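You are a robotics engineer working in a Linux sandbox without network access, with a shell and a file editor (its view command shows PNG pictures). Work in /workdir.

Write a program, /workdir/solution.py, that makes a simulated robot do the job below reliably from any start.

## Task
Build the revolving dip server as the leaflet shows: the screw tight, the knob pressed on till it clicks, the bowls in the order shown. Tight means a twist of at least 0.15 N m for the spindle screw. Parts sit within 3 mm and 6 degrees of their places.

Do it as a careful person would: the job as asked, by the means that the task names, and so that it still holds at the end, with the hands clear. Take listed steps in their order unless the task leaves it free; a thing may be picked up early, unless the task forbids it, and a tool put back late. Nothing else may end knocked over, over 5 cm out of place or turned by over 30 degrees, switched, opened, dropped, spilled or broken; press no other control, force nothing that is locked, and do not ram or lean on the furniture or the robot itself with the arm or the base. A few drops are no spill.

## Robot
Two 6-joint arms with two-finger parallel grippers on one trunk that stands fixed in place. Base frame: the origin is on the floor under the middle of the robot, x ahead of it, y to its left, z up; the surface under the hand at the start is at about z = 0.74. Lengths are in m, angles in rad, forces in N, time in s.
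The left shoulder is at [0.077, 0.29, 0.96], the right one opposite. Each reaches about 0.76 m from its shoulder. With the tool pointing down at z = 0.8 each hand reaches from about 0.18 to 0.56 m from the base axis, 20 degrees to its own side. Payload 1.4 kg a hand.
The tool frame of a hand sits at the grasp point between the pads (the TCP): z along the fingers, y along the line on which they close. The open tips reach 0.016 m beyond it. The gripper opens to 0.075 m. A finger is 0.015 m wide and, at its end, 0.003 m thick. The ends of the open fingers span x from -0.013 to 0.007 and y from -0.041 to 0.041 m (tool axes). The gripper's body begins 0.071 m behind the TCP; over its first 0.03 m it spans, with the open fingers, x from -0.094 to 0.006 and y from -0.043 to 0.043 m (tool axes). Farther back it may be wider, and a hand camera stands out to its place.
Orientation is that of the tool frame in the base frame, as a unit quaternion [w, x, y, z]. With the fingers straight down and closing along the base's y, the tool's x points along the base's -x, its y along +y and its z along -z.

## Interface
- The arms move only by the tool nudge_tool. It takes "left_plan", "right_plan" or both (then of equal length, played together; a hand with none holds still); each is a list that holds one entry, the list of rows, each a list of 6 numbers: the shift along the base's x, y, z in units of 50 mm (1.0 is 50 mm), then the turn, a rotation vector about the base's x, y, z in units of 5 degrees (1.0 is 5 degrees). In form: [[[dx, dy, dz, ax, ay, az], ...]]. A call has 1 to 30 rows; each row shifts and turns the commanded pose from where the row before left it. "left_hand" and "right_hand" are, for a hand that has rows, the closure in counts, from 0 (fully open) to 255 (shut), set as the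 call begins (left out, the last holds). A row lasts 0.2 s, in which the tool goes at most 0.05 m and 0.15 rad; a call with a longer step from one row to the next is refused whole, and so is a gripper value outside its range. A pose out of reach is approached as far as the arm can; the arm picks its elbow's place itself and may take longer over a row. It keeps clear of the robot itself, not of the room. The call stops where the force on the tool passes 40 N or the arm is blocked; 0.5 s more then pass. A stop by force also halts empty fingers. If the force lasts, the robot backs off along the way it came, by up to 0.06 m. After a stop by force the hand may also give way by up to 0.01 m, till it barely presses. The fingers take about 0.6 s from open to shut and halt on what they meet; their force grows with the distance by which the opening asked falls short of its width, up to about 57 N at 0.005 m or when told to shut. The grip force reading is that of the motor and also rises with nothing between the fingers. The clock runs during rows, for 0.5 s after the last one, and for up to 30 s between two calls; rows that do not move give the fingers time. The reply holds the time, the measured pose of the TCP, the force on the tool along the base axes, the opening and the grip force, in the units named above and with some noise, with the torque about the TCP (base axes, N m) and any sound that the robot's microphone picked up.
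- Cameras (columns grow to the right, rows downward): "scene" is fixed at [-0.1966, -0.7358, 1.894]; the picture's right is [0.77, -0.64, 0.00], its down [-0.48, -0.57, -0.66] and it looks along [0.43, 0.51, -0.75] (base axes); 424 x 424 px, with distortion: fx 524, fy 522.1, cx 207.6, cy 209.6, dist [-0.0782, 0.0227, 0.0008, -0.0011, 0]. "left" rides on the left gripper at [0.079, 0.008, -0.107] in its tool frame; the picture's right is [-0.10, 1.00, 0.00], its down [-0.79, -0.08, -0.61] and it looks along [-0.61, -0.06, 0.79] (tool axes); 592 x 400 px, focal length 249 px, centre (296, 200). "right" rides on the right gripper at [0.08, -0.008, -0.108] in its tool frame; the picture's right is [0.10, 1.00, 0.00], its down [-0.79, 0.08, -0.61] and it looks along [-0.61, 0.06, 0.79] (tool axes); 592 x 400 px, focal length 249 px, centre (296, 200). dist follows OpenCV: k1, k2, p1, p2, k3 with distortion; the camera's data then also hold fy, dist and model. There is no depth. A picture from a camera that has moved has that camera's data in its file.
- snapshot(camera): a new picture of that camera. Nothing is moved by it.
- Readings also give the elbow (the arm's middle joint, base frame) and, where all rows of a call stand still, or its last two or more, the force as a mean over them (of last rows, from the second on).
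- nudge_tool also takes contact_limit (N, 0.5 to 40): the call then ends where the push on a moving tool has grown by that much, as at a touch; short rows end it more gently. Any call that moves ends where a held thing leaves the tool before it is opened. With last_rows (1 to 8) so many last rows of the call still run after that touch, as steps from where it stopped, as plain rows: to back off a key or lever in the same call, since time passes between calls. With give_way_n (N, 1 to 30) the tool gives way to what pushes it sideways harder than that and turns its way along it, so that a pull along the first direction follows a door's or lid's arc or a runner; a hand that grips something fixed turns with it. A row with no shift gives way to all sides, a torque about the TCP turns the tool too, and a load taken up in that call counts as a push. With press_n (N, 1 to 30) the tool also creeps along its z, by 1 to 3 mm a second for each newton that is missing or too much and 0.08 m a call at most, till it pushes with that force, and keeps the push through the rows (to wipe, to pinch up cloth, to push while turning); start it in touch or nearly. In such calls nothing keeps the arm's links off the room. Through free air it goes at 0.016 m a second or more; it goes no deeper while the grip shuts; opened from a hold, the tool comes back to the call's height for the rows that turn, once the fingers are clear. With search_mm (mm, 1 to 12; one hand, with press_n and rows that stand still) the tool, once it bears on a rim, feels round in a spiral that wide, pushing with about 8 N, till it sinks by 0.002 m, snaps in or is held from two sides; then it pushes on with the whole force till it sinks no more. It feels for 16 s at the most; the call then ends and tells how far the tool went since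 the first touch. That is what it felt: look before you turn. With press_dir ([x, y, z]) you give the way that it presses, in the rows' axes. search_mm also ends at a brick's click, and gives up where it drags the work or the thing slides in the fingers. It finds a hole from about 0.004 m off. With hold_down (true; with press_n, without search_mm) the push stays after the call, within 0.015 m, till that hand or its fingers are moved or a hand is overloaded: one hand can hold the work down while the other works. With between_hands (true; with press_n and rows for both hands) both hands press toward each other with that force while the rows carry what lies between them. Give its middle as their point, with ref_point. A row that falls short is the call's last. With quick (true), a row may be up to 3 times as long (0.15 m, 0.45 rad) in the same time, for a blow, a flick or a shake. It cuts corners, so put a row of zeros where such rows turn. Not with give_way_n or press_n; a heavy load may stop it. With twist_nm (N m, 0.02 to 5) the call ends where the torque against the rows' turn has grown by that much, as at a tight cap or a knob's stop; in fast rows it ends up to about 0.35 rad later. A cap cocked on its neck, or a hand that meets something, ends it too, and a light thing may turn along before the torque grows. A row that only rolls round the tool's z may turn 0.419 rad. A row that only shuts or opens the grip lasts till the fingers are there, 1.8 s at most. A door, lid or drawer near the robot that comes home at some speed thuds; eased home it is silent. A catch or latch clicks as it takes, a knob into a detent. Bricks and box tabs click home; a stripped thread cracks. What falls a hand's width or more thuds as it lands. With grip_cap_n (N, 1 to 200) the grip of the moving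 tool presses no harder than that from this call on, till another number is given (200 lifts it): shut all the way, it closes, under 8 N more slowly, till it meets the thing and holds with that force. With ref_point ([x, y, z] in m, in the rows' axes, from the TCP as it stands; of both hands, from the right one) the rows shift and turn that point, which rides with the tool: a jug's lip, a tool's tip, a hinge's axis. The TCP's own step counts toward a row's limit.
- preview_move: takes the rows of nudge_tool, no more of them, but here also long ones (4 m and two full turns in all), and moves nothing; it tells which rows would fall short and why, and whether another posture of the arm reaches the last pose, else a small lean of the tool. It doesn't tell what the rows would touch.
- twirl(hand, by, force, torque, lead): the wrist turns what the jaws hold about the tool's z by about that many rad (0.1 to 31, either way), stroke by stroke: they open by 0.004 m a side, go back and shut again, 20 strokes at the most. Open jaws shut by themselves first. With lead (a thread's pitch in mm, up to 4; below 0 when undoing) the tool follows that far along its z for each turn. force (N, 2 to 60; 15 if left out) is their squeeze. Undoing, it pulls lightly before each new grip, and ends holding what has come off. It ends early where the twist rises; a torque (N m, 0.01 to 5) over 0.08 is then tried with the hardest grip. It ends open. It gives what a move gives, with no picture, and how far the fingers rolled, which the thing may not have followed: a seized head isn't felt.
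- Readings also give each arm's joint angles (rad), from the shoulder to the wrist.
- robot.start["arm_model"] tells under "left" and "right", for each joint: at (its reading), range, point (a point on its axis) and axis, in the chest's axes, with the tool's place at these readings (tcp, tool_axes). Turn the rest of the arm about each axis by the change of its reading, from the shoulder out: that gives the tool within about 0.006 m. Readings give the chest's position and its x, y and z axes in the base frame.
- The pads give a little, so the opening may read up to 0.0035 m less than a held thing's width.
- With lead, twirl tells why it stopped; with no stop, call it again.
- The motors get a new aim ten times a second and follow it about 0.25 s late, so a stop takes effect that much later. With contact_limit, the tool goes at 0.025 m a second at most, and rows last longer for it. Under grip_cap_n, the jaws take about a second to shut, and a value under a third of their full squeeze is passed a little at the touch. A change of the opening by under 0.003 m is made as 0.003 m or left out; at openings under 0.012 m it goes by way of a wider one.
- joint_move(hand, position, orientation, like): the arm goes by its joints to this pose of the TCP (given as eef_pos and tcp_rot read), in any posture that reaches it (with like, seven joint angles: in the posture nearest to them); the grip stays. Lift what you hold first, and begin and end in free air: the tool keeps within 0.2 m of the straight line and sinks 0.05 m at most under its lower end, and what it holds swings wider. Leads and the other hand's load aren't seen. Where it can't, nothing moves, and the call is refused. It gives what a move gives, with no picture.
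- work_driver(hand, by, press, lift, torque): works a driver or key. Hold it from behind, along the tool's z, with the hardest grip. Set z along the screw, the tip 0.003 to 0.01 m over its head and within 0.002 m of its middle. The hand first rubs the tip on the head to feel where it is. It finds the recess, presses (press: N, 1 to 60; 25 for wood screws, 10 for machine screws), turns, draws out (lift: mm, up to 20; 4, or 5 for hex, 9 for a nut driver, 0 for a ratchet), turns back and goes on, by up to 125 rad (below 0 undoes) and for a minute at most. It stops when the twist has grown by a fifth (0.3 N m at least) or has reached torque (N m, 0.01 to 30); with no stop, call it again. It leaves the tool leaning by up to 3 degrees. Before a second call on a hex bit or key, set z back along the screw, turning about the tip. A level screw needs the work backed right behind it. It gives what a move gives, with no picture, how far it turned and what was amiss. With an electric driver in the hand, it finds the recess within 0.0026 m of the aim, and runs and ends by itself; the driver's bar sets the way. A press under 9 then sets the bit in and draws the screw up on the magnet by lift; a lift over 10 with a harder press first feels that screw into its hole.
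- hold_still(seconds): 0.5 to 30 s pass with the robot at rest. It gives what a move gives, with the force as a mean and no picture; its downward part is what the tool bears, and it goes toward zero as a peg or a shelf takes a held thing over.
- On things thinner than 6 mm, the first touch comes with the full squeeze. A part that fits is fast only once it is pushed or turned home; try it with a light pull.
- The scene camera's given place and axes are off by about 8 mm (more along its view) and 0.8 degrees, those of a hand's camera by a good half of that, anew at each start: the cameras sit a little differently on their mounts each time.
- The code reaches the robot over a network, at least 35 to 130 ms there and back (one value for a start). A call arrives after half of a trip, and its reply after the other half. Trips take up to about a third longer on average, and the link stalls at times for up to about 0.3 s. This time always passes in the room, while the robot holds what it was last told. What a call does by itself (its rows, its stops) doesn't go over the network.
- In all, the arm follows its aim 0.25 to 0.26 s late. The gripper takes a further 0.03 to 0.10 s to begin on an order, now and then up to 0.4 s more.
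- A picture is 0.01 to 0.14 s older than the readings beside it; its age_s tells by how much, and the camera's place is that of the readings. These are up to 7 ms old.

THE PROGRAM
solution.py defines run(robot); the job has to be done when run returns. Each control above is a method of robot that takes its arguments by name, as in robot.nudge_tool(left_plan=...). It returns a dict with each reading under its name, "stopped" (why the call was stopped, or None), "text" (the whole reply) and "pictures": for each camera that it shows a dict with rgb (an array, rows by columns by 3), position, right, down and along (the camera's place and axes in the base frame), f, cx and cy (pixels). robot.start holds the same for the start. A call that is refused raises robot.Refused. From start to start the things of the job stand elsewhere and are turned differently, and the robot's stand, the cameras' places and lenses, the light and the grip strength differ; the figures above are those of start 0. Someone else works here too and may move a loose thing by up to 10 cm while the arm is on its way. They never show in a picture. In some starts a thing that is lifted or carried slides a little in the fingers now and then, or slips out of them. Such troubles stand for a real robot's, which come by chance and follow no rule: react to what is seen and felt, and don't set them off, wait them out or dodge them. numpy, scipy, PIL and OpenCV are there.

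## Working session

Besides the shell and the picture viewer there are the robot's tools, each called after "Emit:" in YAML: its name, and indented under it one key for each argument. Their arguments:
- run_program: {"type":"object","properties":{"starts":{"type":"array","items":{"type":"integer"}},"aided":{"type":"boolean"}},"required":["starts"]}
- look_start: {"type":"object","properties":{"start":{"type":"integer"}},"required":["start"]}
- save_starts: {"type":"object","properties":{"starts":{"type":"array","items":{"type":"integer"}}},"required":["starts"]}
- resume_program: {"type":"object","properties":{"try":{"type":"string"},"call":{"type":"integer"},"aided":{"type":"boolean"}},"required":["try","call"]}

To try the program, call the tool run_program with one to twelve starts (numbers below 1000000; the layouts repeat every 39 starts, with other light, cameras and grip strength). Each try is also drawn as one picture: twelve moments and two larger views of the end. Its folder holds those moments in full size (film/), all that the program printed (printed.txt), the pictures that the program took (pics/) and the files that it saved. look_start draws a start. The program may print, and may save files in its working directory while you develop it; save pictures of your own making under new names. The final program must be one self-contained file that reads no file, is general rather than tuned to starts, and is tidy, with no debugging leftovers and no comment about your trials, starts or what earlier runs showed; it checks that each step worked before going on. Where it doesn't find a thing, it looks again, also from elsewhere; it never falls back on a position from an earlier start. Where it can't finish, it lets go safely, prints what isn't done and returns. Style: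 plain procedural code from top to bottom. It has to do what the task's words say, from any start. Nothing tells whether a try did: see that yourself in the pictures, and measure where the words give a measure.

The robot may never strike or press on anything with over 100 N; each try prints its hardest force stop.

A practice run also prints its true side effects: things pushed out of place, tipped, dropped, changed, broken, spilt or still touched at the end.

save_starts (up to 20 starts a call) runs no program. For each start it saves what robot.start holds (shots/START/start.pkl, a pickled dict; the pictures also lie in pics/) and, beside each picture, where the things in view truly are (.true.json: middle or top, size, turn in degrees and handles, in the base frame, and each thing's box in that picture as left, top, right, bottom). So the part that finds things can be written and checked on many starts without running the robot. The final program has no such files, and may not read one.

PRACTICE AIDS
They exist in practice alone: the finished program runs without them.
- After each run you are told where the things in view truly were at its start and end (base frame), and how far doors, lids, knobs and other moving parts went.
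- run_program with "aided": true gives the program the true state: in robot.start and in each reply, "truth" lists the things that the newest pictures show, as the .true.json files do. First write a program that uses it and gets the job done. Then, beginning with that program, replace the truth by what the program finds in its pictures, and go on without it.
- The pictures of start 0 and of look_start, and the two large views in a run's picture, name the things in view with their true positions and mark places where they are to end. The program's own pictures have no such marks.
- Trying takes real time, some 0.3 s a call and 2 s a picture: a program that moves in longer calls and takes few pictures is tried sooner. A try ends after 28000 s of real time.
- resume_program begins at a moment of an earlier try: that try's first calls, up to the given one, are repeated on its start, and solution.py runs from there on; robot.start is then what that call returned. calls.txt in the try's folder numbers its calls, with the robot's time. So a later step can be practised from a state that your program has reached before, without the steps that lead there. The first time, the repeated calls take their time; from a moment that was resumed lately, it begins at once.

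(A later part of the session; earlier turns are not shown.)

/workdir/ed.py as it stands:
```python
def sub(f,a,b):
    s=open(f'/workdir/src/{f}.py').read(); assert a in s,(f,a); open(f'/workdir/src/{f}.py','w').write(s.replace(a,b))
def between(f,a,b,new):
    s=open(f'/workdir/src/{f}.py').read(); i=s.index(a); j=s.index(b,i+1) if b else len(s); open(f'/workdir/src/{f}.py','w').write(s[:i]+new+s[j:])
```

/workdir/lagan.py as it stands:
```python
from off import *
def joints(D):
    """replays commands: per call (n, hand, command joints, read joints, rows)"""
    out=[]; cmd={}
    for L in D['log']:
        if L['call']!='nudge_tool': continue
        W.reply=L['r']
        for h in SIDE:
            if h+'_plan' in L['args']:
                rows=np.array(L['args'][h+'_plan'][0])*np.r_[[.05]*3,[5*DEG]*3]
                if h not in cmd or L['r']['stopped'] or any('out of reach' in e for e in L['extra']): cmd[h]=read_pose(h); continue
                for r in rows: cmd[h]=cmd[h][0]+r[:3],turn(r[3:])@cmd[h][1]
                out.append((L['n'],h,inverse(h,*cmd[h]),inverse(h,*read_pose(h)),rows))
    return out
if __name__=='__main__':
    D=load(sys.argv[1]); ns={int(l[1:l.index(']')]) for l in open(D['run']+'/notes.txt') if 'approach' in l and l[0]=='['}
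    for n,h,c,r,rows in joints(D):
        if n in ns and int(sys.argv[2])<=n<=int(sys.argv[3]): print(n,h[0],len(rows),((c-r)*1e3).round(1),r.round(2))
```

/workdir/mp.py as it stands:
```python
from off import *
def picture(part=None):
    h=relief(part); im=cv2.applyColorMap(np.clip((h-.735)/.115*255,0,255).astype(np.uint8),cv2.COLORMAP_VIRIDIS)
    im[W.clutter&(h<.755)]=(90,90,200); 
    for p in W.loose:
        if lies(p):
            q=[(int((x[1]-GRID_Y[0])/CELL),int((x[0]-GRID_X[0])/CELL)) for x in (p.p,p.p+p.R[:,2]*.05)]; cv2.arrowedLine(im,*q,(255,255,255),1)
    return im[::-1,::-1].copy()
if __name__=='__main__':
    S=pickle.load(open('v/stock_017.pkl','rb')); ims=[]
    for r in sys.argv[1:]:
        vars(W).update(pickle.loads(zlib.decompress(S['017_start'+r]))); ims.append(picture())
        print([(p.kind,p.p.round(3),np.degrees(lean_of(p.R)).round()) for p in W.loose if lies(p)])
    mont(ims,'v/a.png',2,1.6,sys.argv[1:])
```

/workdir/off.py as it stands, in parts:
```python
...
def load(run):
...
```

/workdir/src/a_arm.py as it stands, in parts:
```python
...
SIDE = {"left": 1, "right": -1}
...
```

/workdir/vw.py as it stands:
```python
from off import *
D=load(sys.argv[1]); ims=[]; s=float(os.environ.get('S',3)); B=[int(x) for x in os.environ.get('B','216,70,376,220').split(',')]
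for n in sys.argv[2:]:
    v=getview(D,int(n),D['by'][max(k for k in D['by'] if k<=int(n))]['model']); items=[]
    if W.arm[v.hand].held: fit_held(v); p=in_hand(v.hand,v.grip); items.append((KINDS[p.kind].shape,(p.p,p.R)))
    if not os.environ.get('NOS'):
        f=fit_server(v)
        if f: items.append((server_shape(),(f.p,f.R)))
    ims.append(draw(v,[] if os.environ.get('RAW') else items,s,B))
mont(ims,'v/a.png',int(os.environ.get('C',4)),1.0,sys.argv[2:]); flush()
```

```bash
cd /workdir; grep -v "approach\|  held\|  server\|hover\|stock\|grasp\|lifted\|shut\|lowered left\|lowered right\|refind 0" runs/019_start22/notes.txt | cut -c1-170 | head -150
```

```text
[82] wood purpleheart [0.2366 0.0952] [ 0.5211 -0.156   0.7482]
[82] wood walnut [0.0957 0.1851] [ 0.4831 -0.2861  0.7478]
[82] wood padauk [0.2276 0.3117] [ 0.5679 -0.2737  0.7477]
[82] wood cherry [0.0964 0.293 ] [ 0.4892 -0.3895  0.748 ]
[82] wood oak [-0.0018  0.2969] [ 0.359  -0.4242  0.748 ]
[82] drag [0.4446 0.0428 0.74  ] [0.4196 0.0478 0.74  ] 0.0272 0.0002
[99] ===== 0 glide t=160
[99] move glide left 0.8 [0.381 0.387 0.749] [ 15.  10. -30.  10.] None
[104]    refind glide err [8.4 0.1 1.9] tilt 0 0 z [0.749, 0.77]
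[122]    lowered glide err [ 9.  -1.5  0.1] tilt 1 0 z [0.754, 0.775] believed [0.4 0.2 1.3] true [-0.5  0.5  1.2]
[126]    sits 0.63 26 [0.5 0.6 1.4] [-0.009  0.003 -0.   ]
[126]    released glide err [ 9.  -1.5  1.1] tilt 0 0 z [0.754, 0.775]
[126] ===== 1 glide t=193
[126] move glide left 0.0 [0.403 0.21  0.749] [-15.   0. -30.   0.] None
[131]    refind glide err [ 8.8 -0.9  0.4] tilt 0 0 z [0.749, 0.77]
[149]    lowered glide err [ 8.1 -1.7 -0.6] tilt 1 0 z [0.756, 0.777] believed [-0.9  0.4  1.7] true [-0.4  0.4  2.2]
[153]    sits 0.80 32 [ 0.3  0.2 -0.4] [-0.001 -0.003  0.001]
[153]    released glide err [ 8.1 -0.7  2.4] tilt 0 0 z [0.754, 0.775]
[153] ===== 2 glide t=224
[153] move glide left 0.0 [0.345 0.386 0.749] [ 15.   0. -30.   0.] None
[158]    refind glide err [ 7.9 -0.4  2. ] tilt 0 0 z [0.749, 0.77]
[176]    lowered glide err [ 8.5 -0.8  0.1] tilt 1 1 z [0.754, 0.775] believed [-0.9  0.3 -0.2] true [-0.8 -0.7 -0.3]
[180]    sits 0.88 36 [-0.4  0.2  0.6] [ 0.013 -0.013 -0.001]
[180]    released glide err [ 8.5 -0.8  1.1] tilt 0 1 z [0.754, 0.775]
[180] ===== 3 glide t=257
[180] move glide left 0.2 [0.346 0.328 0.749] [ -0.   5. -45.   5.] None
[185]    refind glide err [9.  0.3 1.8] tilt 0 0 z [0.749, 0.77]
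[208]    lowered glide err [ 7.5 -1.5  1.1] tilt 0 0 z [0.754, 0.775] believed [0.  0.5 1.8] true [0.5 0.5 0.6]
[212]    sits 0.78 32 [0.2 0.3 0.9] [-0.01  -0.007  0.001]
[212]    released glide err [ 7.5 -1.5  2.1] tilt 0 0 z [0.754, 0.775]
[212] ===== 4 glide t=297
[212] move glide left 2.5 [0.356 0.279 0.749] [ 45.  20. -45.  20.] None
[217]    refind glide err [9.6 1.  1.5] tilt 0 0 z [0.749, 0.77]
[226] ! stopped in row 4 (left hand): the held thing left the tool []
[226] SLIPPED glide
[268] wood purpleheart [0.2362 0.0955] [ 0.5211 -0.1559  0.7482]
[268] wood padauk [0.2273 0.3157] [ 0.568  -0.2735  0.7476]
[268] wood walnut [0.0991 0.1851] [ 0.4831 -0.2859  0.7476]
[268] wood cherry [0.0997 0.2897] [ 0.4891 -0.3894  0.7479]
[268] wood oak [0.0004 0.2905] [ 0.3586 -0.424   0.748 ]
[268] move glide left 2.0 [0.345 0.242 0.749] [-15.  20. -45.  20.] None
[274]    refind glide err [10.  -0.9  1.3] tilt 0 0 z [0.749, 0.77]
[293]    lowered glide err [ 8.3 -2.6  0.8] tilt 1 1 z [0.755, 0.776] believed [ 0.3 -0.8  2.2] true [0.2 0.8 1.5]
[297]    sits 0.85 35 [-0.2 -0.3  1.6] [ 0.006 -0.005 -0.001]
[297]    released glide err [ 8.3 -1.6  2.8] tilt 0 1 z [0.754, 0.775]
[297] ===== 5 glide t=421
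[297] move glide left 8.9 [0.372 0.064 0.761] [-30.  20. -30.  20.] None
[302]    refind glide err [6.  1.  5.9] tilt 0 0 z [0.754, 0.775]
[323]    lowered glide err [ 8.6 -1.1 -0.3] tilt 0 1 z [0.754, 0.775] believed [0.3 0.1 1. ] true [0.4 0.2 1.4]
[327]    sits 0.66 27 [0.2 0.5 0.4] [ 0.002 -0.015 -0.   ]
[327]    released glide err [ 8.6 -1.1  0.7] tilt 0 1 z [0.754, 0.775]
[327] ===== 6 bush t=456
[327] move bush right 4.0 [ 0.337 -0.191  0.749] [15. 20. 45. 20.] None
[333]    refind bush err [ 9.2 -2.  -2.6] tilt 0 0 z [0.749, 0.795]
[351]    lowered bush err [ 9.5  1.9 -3.2] tilt 2 0 z [0.803, 0.851] believed [-0.6  0.7 39.7] true [-3.2 -2.2 42.9]
[362]    lowered bush err [ 8.7  1.5 -3.5] tilt 2 1 z [0.77, 0.817] believed [1.7 2.1 5.8] true [-0.2 -0.3  9.3]
[366]    released bush err [8.7 0.5 6.5] tilt 0 1 z [0.761, 0.807]
[406] wood padauk [0.2344 0.3064] [ 0.5678 -0.2739  0.7479]
[406] wood purpleheart [0.2401 0.0962] [ 0.5211 -0.1561  0.7484]
[406] wood cherry [0.0977 0.3058] [ 0.4889 -0.3893  0.7478]
[406] wood walnut [0.0973 0.1824] [ 0.483  -0.286   0.7475]
[406] wood oak [0.0003 0.2918] [ 0.3587 -0.4241  0.7481]
[406] move bush left 3.5 [0.444 0.046 0.761] [-30.  10. -30.  10.] None
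[411]    refind bush err [ 9.7 -2.6 -1.3] tilt 0 1 z [0.761, 0.807]
[433]    lowered bush err [ 9.6 -2.2 -0.9] tilt 0 1 z [0.761, 0.808] believed [ 0.8 -0.5 -1.4] true [ 0.  -0.1 -0.5]
[437]    sits 0.83 71 [ 1.3 -0.7 -1.9] [-0.01  -0.012  0.   ]
[437]    released bush err [ 9.6 -2.2 -0.9] tilt 0 1 z [0.761, 0.807]
[437] ===== 7 top t=594
[437] move top left 1.9 [0.563 0.381 0.749] [ 15.  15. -30.  15.] None
[442]    refind top err [ 8.4  0.3 -1.3] tilt 0 0 z [0.749, 0.78]
[464]    lowered top err [ 8.6 -1.6 -0.6] tilt 0 0 z [0.774, 0.808] believed [ 0.3 -0.2 -2.1] true [ 0.7 -0.5 -1.5]
[468]    released top err [ 8.6 -1.6 -0.6] tilt 0 0 z [0.775, 0.806]
[468] ===== 8 washer t=632
[468] move washer right 2.8 [ 0.314 -0.274  0.755] [-0. 20. 45. 20.] None
[474]    refind washer err [ 7.2 -3.1  0.8] tilt 0 0 z [0.755, 0.764]
[492]    lowered washer err [ 7.3 -0.5 -1.2] tilt 2 3 z [0.806, 0.816] believed [0.8 0.1 2.2] true [ 0.9 -1.2  3.5]
[496]    sits 0.83 55 [-0.1  0.4  1.5] [ 0.032 -0.009 -0.002]
[496]    released washer err [ 8.3 -0.5 -0.2] tilt 0 3 z [0.805, 0.814]
[496] ===== 9 screw t=671
[496] move screw right 3.1 [ 0.323 -0.343  0.749] [-15.  20.  45.  20.] None
[501]    refind screw err [ 7.2 -3.8 -0.6] tilt 0 0 z [0.749, 0.775]
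[521]    lowered screw err [ 6.6 -2.6  0.6] tilt 0 1 z [0.803, 0.829] believed [-0.7 -0.7  2.3] true [ 0.2 -0.1  1.7]
[525]    sits 0.96 23 [-0.   0.5  0.9] [-0.01  -0.001  0.001]
[525]    released screw err [ 6.6 -2.6  0.6] tilt 0 1 z [0.803, 0.829]
[525] ===== 10 tighten t=711
[535] stroke 175 0.49 [-0.06, -0.12, 0.01] 0.0121 [(112.0, [0.803, 0.829]), (-75.0, [0.74, 0.804])]
[545] stroke 175 0.97 [0.01, -0.06, 0.05] 0.0122 [(-63.0, [0.802, 0.828]), (-75.0, [0.74, 0.804])]
[556] stroke 175 1.46 [-0.03, 0.0, 0.02] 0.0124 [(122.0, [0.801, 0.827]), (-75.0, [0.74, 0.804])]
[566] stroke 174 1.94 [0.07, 0.04, 0.04] 0.0121 [(-49.0, [0.801, 0.827]), (-75.0, [0.74, 0.804])]
[576] stroke 174 2.42 [0.08, -0.02, 0.04] 0.0119 [(139.0, [0.8, 0.826]), (-75.0, [0.74, 0.804])]
[586] stroke 175 2.91 [0.06, 0.01, 0.04] 0.0119 [(-35.0, [0.8, 0.826]), (-75.0, [0.74, 0.804])]
[596] stroke 175 3.40 [-0.03, -0.11, 0.01] 0.0119 [(150.0, [0.799, 0.825]), (-75.0, [0.74, 0.804])]
[606] stroke 175 3.88 [0.05, 0.03, 0.05] 0.0118 [(-22.0, [0.798, 0.824]), (-75.0, [0.74, 0.804])]
[617] stroke 175 4.37 [0.01, -0.04, 0.02] 0.0119 [(163.0, [0.798, 0.824]), (-75.0, [0.74, 0.804])]
[628] stroke 174 4.85 [0.09, 0.08, 0.06] 0.0116 [(-13.0, [0.797, 0.823]), (-75.0, [0.74, 0.804])]
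[639] stroke 174 5.33 [0.12, 0.06, 0.09] 0.0118 [(169.0, [0.797, 0.823]), (-75.0, [0.74, 0.804])]
[649] ! stopped in row 10 (left hand): the torque grew by the amount asked []
[649] stroke 61 5.50 [-0.01, 0.04, 0.0] 0.0119 [(109.0, [0.796, 0.822]), (-75.0, [0.74, 0.804])]
[659] ! stopped in row 13 (left hand): the torque grew by the amount asked []
[659] stroke 77 5.72 [0.0, 0.0, -0.04] 0.0116 [(82.0, [0.796, 0.822]), (-75.0, [0.74, 0.804])]
[671] ! stopped in row 5 (left hand): the torque grew by the amount asked []
[671] stroke 21 5.77 [0.03, 0.02, 0.03] 0.0116 [(80.0, [0.796, 0.822]), (-75.0, [0.74, 0.804])]
[673] ===== 11 knob t=1028
[673] move knob right 2.9 [ 0.44  -0.185  0.747] [15. 20. 45. 20.] None
[679]    refind knob unseen
[699]    lowered knob unseen believed [0.1 0.7 2.9]
[700]    press 8 right [441.5  43.8 826.4] F [0.9, -0.8, 10.9] w 0.0467 gf 57.0000
[701]    press 12 right [441.2  43.  825.6] F [0.9, -0.3, 15.6] w 0.0467 gf 57.0000
[702] ! None ['heard: snap']
[702]    press 16 right [440.6  42.6 824. ] F [0.3, -0.3, 18.9] w 0.0467 gf 56.8000
[707]    sits 0.88 98 [0.5 0.8 0.7] [-0.011  0.012  0.009]
[707]    released knob unseen
[707] ===== 12 bowl t=1075
[707] move bowl right 7.6 [ 0.568 -0.274  0.748] [-15.  35.  45.  35.] None
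[712]    refind bowl err [ 7.  -3.2 -0.5] tilt 0 1 z [0.749, 0.779]
[730]    lowered bowl err [ 7.2 -0.9  0.4] tilt 2 1 z [0.78, 0.812] believed [-0.1  0.8 -1.6] true [-1.   0.3 -2. ]
[734]    released bowl err [ 8.2 -3.9  0.4] tilt 0 1 z [0.781, 0.811]
[774] wood purpleheart [0.2375 0.0973] [ 0.5212 -0.1559  0.7483]
[774] wood walnut [0.0993 0.1777] [ 0.4832 -0.2862  0.7475]
[774] wood cherry [0.0968 0.2994] [ 0.4891 -0.3895  0.7479]
[774] wood padauk [0.2303 0.3583] [0.5137 0.083  0.7842]
[774] wood oak [0.002  0.2923] [ 0.3588 -0.4238  0.7482]
[774] move bowl left 2.0 [0.514 0.083 0.784] [-30.  20. -30.  20.] None
[779]    refind bowl err [3.5 4.3 6.4] tilt 0 1 z [0.781, 0.811]
[801]    lowered bowl err [ 7.7 -1.4  0.8] tilt 1 0 z [0.781, 0.812] believed [ 0.5  0.5 -1.7] true [ 0.7  0.9 -2.5]
[805]    sits 0.90 123 [ 0.4 -0.4 -1.6] [0.001 0.001 0.004]
[805]    released bowl err [ 7.7 -0.4  0.8] tilt 0 0 z [0.781, 0.811]
[805] ===== 13 bowl t=1191
[805] move bowl right 3.5 [ 0.359 -0.424  0.748] [-30.  25.  45.  25.] None
[811]    refind bowl err [ 7.2 -3.8 -0.4] tilt 0 1 z [0.749, 0.779]
[831]    lowered bowl err [ 6.1 -2.9  0.3] tilt 0 2 z [0.781, 0.811] believed [-0.7 -1.1 -0.9] true [ 0.7  0.4 -1.2]
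[835]    sits 0.78 109 [-0.1 -0.3 -1.3] [-0.017  0.014 -0.009]
[835]    released bowl err [ 6.1 -2.9  0.3] tilt 0 2 z [0.781, 0.811]
[835] ===== 14 bowl t=1232
[835] move bowl right 1.1 [ 0.521 -0.156  0.748] [15. 15. 30. 15.] None
[840]    refind bowl err [ 6.2 -2.8  0.2] tilt 0 0 z [0.749, 0.779]
[857]    lowered bowl err [ 6.8 -1.7  0.3] tilt 0 1 z [0.781, 0.811] believed [-0.3  0.1 -0.9] true [ 0.7  0.4 -1.3]
[861]    sits 0.90 135 [-0.   0.2 -1.1] [0.001 0.004 0.007]
[861]    released bowl err [ 6.8 -1.7  0.3] tilt 0 1 z [0.781, 0.811]
[861] ===== 15 bowl t=1262
[861] move bowl right 0.8 [ 0.489 -0.39   0.748] [-15.  10.  30.  10.] None
[866]    refind bowl err [ 6.4 -3.1 -0. ] tilt 0 0 z [0.749, 0.779]
[885]    lowered bowl err [ 5.2 -1.9  0.7] tilt 0 0 z [0.781, 0.811] believed [-0.2 -0.4 -0.9] true [ 2.   0.  -1.6]
[889]    sits 0.86 133 [ 0.5 -0.2 -1.6] [-0.    -0.002  0.001]
[889]    released bowl err [6.2 3.1 0.7] tilt 0 0 z [0.781, 0.811]
[889] ===== 16 bowl t=1298
[889] move bowl right 6.0 [ 0.483 -0.286  0.748] [-60.  30.  75.  30.] None
[894]    refind bowl err [ 6.6 -2.8  0.1] tilt 0 0 z [0.749, 0.779]
[911]    lowered bowl err [ 5.9 -1.9  0. ] tilt 3 1 z [0.783, 0.816] believed [1.3 1.  1.7] true [1.2 2.3 1.7]
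[915]    released bowl err [ 4.9 -0.9  4. ] tilt 0 1 z [0.781, 0.811]
```

View /workdir/runs/019_start22/film.png

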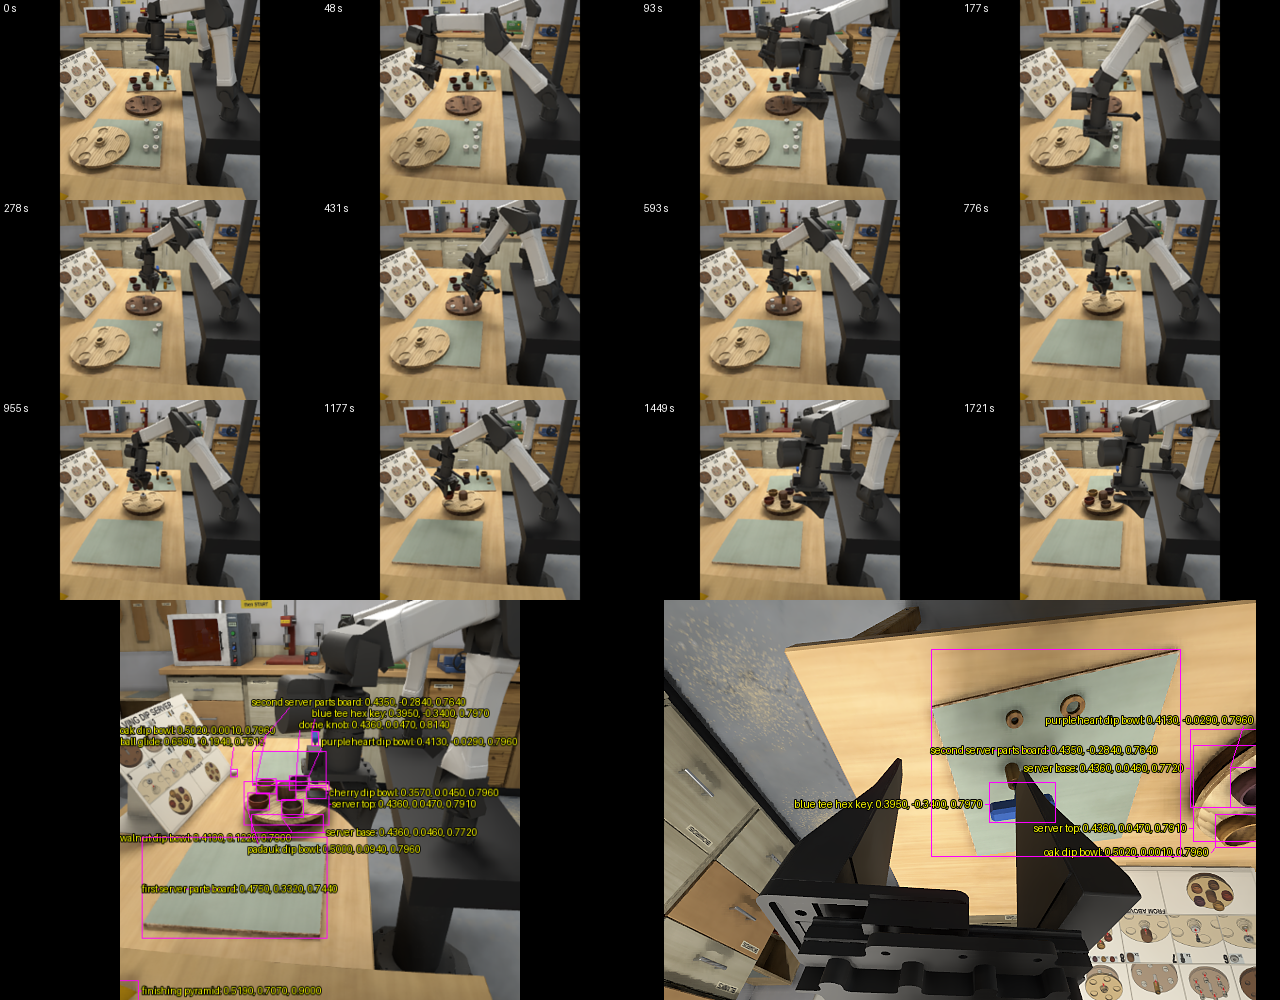

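```bash
cd /workdir
f=runs/019_start22/notes.txt; awk -F'[][]' '($2>=82&&$2<=99)||($2>=217&&$2<=232)||($2>=355&&$2<=372)||($2>=730&&$2<=738)||($2>=911&&$2<=925)' $f | grep -v "wood\|stock" | cut -c1-150; tail -5 $f | cut -c1-200; echo; tail -22 runs/019_start0/notes.txt | cut -c1-150
```

```text
[82] drag [0.4446 0.0428 0.74  ] [0.4196 0.0478 0.74  ] 0.0272 0.0002
[86]    approach [-0.5 -0.4 -0.3]
[88]    server 0.89 203 [ 0.6  1.6 -0.3] [-0.     0.002  0.004] [0.1 0.1 0.1]
[89]    approach [-0.6 -1.1  0. ]
[99]    server 0.92 264 [ 2.2  2.  -0.2] [-0.001  0.002 -0.011] [0.1 0.1 0.2]
[99] ===== 0 glide t=160
[99] move glide left 0.8 [0.381 0.387 0.749] [ 15.  10. -30.  10.] None
[217]    refind 0.79 52 [0.7 2.6 0.8] [  0. -75.]
[217]    refind glide err [9.6 1.  1.5] tilt 0 0 z [0.749, 0.77]
[218]    approach [ 0.2  0.5 -0.6]
[221]    shut left [353.3 279.6 774.4] F [-1.1, 0.4, -0.7] w 0.0209 gf 21.1000
[221]    grasp [-0.8 -0.7 -1.2]
[224]    held 0.92 44 [-0.2 -0.5  0.2] [-0.005 -0.004 -0.   ] [0.4 0.4 0.4]
[224]    lifted glide err [ 9.4 -0.7  1. ] tilt 1 1 z [0.766, 0.788]
[226] ! stopped in row 4 (left hand): the held thing left the tool []
[226] SLIPPED glide
[231]    server 0.88 262 [0.9 0.2 0.7] [0.003 0.005 0.002] [0.1 0.1 0.2]
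[355]    held 0.93 63 [ 0.2  0.  -0.2] [-0.001  0.001  0.006] [0.2 0.3 0.4]
[355]    server 0.55 90 [-0.1  0.1  0.7] [-0.005  0.007  0.001] [0.1 0.1 0.1]
[355]    hover bush err [ 9.5  1.2 -3.1] tilt 1 0 z [0.81, 0.857] believed [ 0.4 -0.  46.2] true [-2.2 -2.1 49.3]
[360]    lowered right [440.   43.1 811. ] F [-0.6, 0.2, 1.2] w 0.0214 gf 25.8000
[362]    held 0.86 61 [-0.5 -0.6  0. ] [-0.012  0.007  0.002] [0.3 0.3 0.4]
[362]    server 0.45 78 [ 0.  -0.1  0.3] [0.    0.009 0.   ] [0.1 0.1 0.1]
[362]    server 0.46 80 [ 0.  -0.1  0.3] [0.    0.009 0.001] [0.1 0.1 0.1]
[362]    lowered bush err [ 8.7  1.5 -3.5] tilt 2 1 z [0.77, 0.817] believed [1.7 2.1 5.8] true [-0.2 -0.3  9.3]
[366]    server 0.39 85 [0.5 0.4 1.3] [ 0.005 -0.     0.004] [0.1 0.1 0.1]
[366]    server 0.38 83 [0.4 0.4 1.3] [ 0.005 -0.001  0.004] [0.1 0.1 0.1]
[366]    released bush err [8.7 0.5 6.5] tilt 0 1 z [0.761, 0.807]
[369]    server 0.65 189 [ 1.2 -0.8  0.4] [-0.002  0.002  0.001] [0.1 0.1 0.2]
[730]    held 0.68 56 [-0.1  0.1  0.3] [0.002 0.005 0.   ] [0.6 0.5 0.2]
[730]    server 0.77 41 [-1.7  0.2  0.8] [ 0.006  0.011 -0.001] [0.1 0.1 0.2]
[730]    server 0.27 26 [26.6 -1.3  0.3] [-0.003  0.004  0.105] [0.1 0.2 0.1]
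[730]    lowered bowl err [ 7.2 -0.9  0.4] tilt 2 1 z [0.78, 0.812] believed [-0.1  0.8 -1.6] true [-1.   0.3 -2. ]
[734]    server 0.84 49 [ 0.2  0.6 -0.6] [ 0.001 -0.001  0.047] [0.2 0.2 0.2]
[734]    server 0.65 47 [-2.  -1.8 -0.7] [ 0.009 -0.011  0.092] [0.2 0.2 0.2]
[734]    released bowl err [ 8.2 -3.9  0.4] tilt 0 1 z [0.781, 0.811]
[737]    server 0.79 261 [ 0.9 -0.3 -1.1] [ 0.004 -0.005  0.051] [0.1 0.1 0.2]
[911]    held 0.81 80 [ 0.2  0.7 -0.1] [0.002 0.    0.   ] [0.2 0.5 0.2]
[911]    server 0.74 17 [-1.4 -2.9 -0.1] [-0.002 -0.004  0.083] [0.4 1.3 1.3]
[911]    server 0.39 13 [-17.8 -21.7   0.7] [0.003 0.    0.21 ] [0.9 1.2 1.3]
[911]    lowered bowl err [ 5.9 -1.9  0. ] tilt 3 1 z [0.783, 0.816] believed [1.3 1.  1.7] true [1.2 2.3 1.7]
[915]    server 0.80 12 [-0.9 -0.2 -1. ] [ 0.007  0.005 -0.079] [0.4 1.5 0.7]
[915]    server 0.86 12 [ 0.8  1.6 -0.7] [ 0.001  0.003 -0.262] [1.1 2.2 0.8]
[915]    released bowl err [ 4.9 -0.9  4. ] tilt 0 1 z [0.781, 0.811]
[918]    server 0.63 81 [ 3.6 -2.5 -0.7] [ 0.    -0.005 -0.015] [0.2 0.2 0.4]
[1205]    released bowl err [ 8.4 -0.7  0.7] tilt 0 1 z [0.781, 0.811]
[1208]    server 0.68 90 [-0.1 -1.6 -2.4] [0.    0.003 0.034] [0.2 0.2 0.3]
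[1245] wood walnut [0.0904 0.2081] [0.4167 0.1207 0.785 ]
[1245] stock [('bowl', ([0.417, 0.121, 0.785]), '')]
[1246] real time 1875.9164

[276] ! None ["right hand out of reach, approached as far as the arm can: row 1 (row 1: the arm would meet the robot's body; short by 0.027 m and 0.01
[276]    approach [-1.4  0.9 70.5]
[277] ! None ["right hand out of reach, approached as far as the arm can: row 1 (row 1: the arm would meet the robot's body; short by 0.038 m and 0.03
[277]    approach [-1.4  0.9 70.5]
[278] ! None ["right hand out of reach, approached as far as the arm can: row 1 (row 1: the arm would meet the robot's body; short by 0.037 m and 0.03
[278]    approach [-1.4  0.9 70.5]
[280]    refind 0.51 35 [-3.6 11.2 11.4] [  0. -30.]
[280]    refind bush NONE
[281] ! None ["right hand out of reach, approached as far as the arm can: row 1 (row 1: the arm would meet the robot's body; short by 0.034 m and 0.07
[283]    server 0.91 40 [ 0.5  2.6 -1.9] [ 0.006  0.014 -0.004] [1.2 0.8 2. ]
[283]    server 0.98 44 [ 0.4  2.6 -2. ] [ 0.006  0.014 -0.   ] [1.2 0.8 1.9]
[284] ! None ["right hand out of reach, approached as far as the arm can: row 1 (row 1: the arm would meet the robot's body; short by 0.033 m and 0.07
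[286]    server 0.98 43 [ 0.6  2.8 -2.1] [0.008 0.013 0.   ] [1.2 0.8 2. ]
[286]    server 0.93 42 [ 0.3  2.6 -1.8] [ 0.006  0.013 -0.003] [1.2 0.8 1.9]
[287] ! None ["right hand out of reach, approached as far as the arm can: row 1 (row 1: the arm would meet the robot's body; short by 0.031 m and 0.07
[289]    server 0.93 41 [ 0.4  2.6 -1.7] [ 0.005  0.013 -0.005] [1.2 0.8 1.9]
[289]    server 0.93 42 [ 0.3  2.6 -1.7] [ 0.006  0.012 -0.003] [1.2 0.8 1.9]
[290] ! None ["right hand out of reach, approached as far as the arm can: row 1 (row 1: the arm would meet the robot's body; short by 0.031 m and 0.07
[292]    server 0.95 42 [ 0.5  2.6 -2. ] [0.008 0.017 0.004] [1.2 0.8 2. ]
[292]    server 0.93 42 [ 0.5  2.6 -1.9] [ 0.007  0.013 -0.003] [1.2 0.8 1.9]
[293] ! None ["right hand out of reach, approached as far as the arm can: row 1 (row 1: the arm would meet the robot's body; short by 0.025 m and 0.07
[293] real time 386.8387
```

```bash
cd /workdir && grep -n "move bush" -A3 runs/019_start0/notes.txt | cut -c1-420; grep -h '!' runs/019_start*/notes.txt | cut -c1-60 | head -8; python3 - <<'E'
from lagan import *
D=load('019_start0')
for L in D['log']:
    if 270<=L['n']<=277 and L['call']!='snapshot':
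        r=L['r']; print(L['n'],[k for k in L['args']],r['right_eef_pos'],r['right_tcp_rot'],r['right_joint angles'],r['left_eef_pos'])
D=load('019_start22')
for L in D['log']:
    if 89<=L['n']<=96 and L['call']!='snapshot':
        r=L['r']; print(L['n'],{k:(v if 'plan' not in k else len(v[0])) for k,v in L['args'].items()},[(r[h+'_eef_pos'],r[h+'_grip_width'],r[h+'_finger_force']) for h in SIDE if h+'_plan' in L['args']])
E
S=1 B=0,0,592,400 C=3 python3 vw.py 019_start22 362 366 730 734 911 915 >/dev/null
```

```text
187:[272] move bush right 13.0 [ 0.237 -0.189  0.76 ] [105. -35.  45.  55.] None
188-[275] ! None ["right hand out of reach, approached as far as the arm can: row 22 (row 22: the arm would meet the robot's body; short by 0.023 m and 0.0 rad)"]
189-[276] ! None ["right hand out of reach, approached as far as the arm can: row 1 (row 1: the arm would meet the robot's body; short by 0.027 m and 0.017 rad)"]
190-[276]    approach [-1.4  0.9 70.5]
[275] ! None ["right hand out of reach, approached as far as
[276] ! None ["right hand out of reach, approached as far as
[277] ! None ["right hand out of reach, approached as far as
[278] ! None ["right hand out of reach, approached as far as
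[281] ! None ["right hand out of reach, approached as far as
[284] ! None ["right hand out of reach, approached as far as
[287] ! None ["right hand out of reach, approached as far as
[290] ! None ["right hand out of reach, approached as far as
270 ['left_plan'] [0.2622, -0.4146, 0.9584] [0.063, 0.085, 0.994, -0.01] [-0.478, -0.103, 0.0, 1.995, 1.126, 1.541, -0.307] [0.4006, 0.0065, 0.7977]
271 ['left_plan'] [0.2622, -0.4146, 0.9584] [0.063, 0.085, 0.994, -0.01] [-0.478, -0.103, 0.0, 1.995, 1.126, 1.541, -0.307] [0.4008, 0.0066, 0.7977]
273 ['right_plan', 'right_hand'] [0.2621, -0.4146, 0.9584] [0.063, 0.084, 0.994, -0.01] [-0.478, -0.103, 0.0, 1.995, 1.126, 1.541, -0.307] [0.4008, 0.0065, 0.7978]
274 ['left_plan'] [0.2621, -0.4145, 0.9583] [0.063, 0.084, 0.994, -0.01] [-0.478, -0.103, 0.0, 1.995, 1.126, 1.541, -0.307] [0.2627, 0.4054, 0.9553]
275 ['right_plan'] [0.2137, -0.1326, 0.8674] [0.167, 0.768, -0.579, 0.216] [1.175, 0.459, 0.0, 1.958, 1.175, 1.901, -0.599] [0.2625, 0.4054, 0.9552]
276 ['right_plan'] [0.2137, -0.1327, 0.8674] [0.167, 0.768, -0.579, 0.216] [1.175, 0.459, 0.0, 1.958, 1.176, 1.901, -0.599] [0.2625, 0.4054, 0.9552]
277 ['right_plan'] [0.2137, -0.1327, 0.8674] [0.167, 0.768, -0.579, 0.216] [1.175, 0.459, 0.0, 1.958, 1.175, 1.901, -0.599] [0.2625, 0.4054, 0.9552]
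89 {'left_plan': 6} [([0.4355, 0.0461, 0.8249], 0.036, 0.0)]
90 {'left_plan': 3} [([0.4359, 0.0466, 0.8158], 0.036, 0.1)]
91 {'left_plan': 3} [([0.4368, 0.0458, 0.8083], 0.036, 0.1)]
92 {'left_plan': 3} [([0.4374, 0.0459, 0.8], 0.036, 0.1)]
93 {'grip_cap_n': 40, 'left_plan': 3, 'left_hand': 255} [([0.4367, 0.0459, 0.799], 0.0137, 37.6)]
94 {'left_plan': 7} [([0.4327, 0.0444, 0.7988], 0.0137, 37.5)]
95 {'left_plan': 2, 'left_hand': 133} [([0.4154, 0.0513, 0.7935], 0.0358, 0.0)]
96 {'left_plan': 5} [([0.4117, 0.0559, 0.8182], 0.0358, 0.1)]
```

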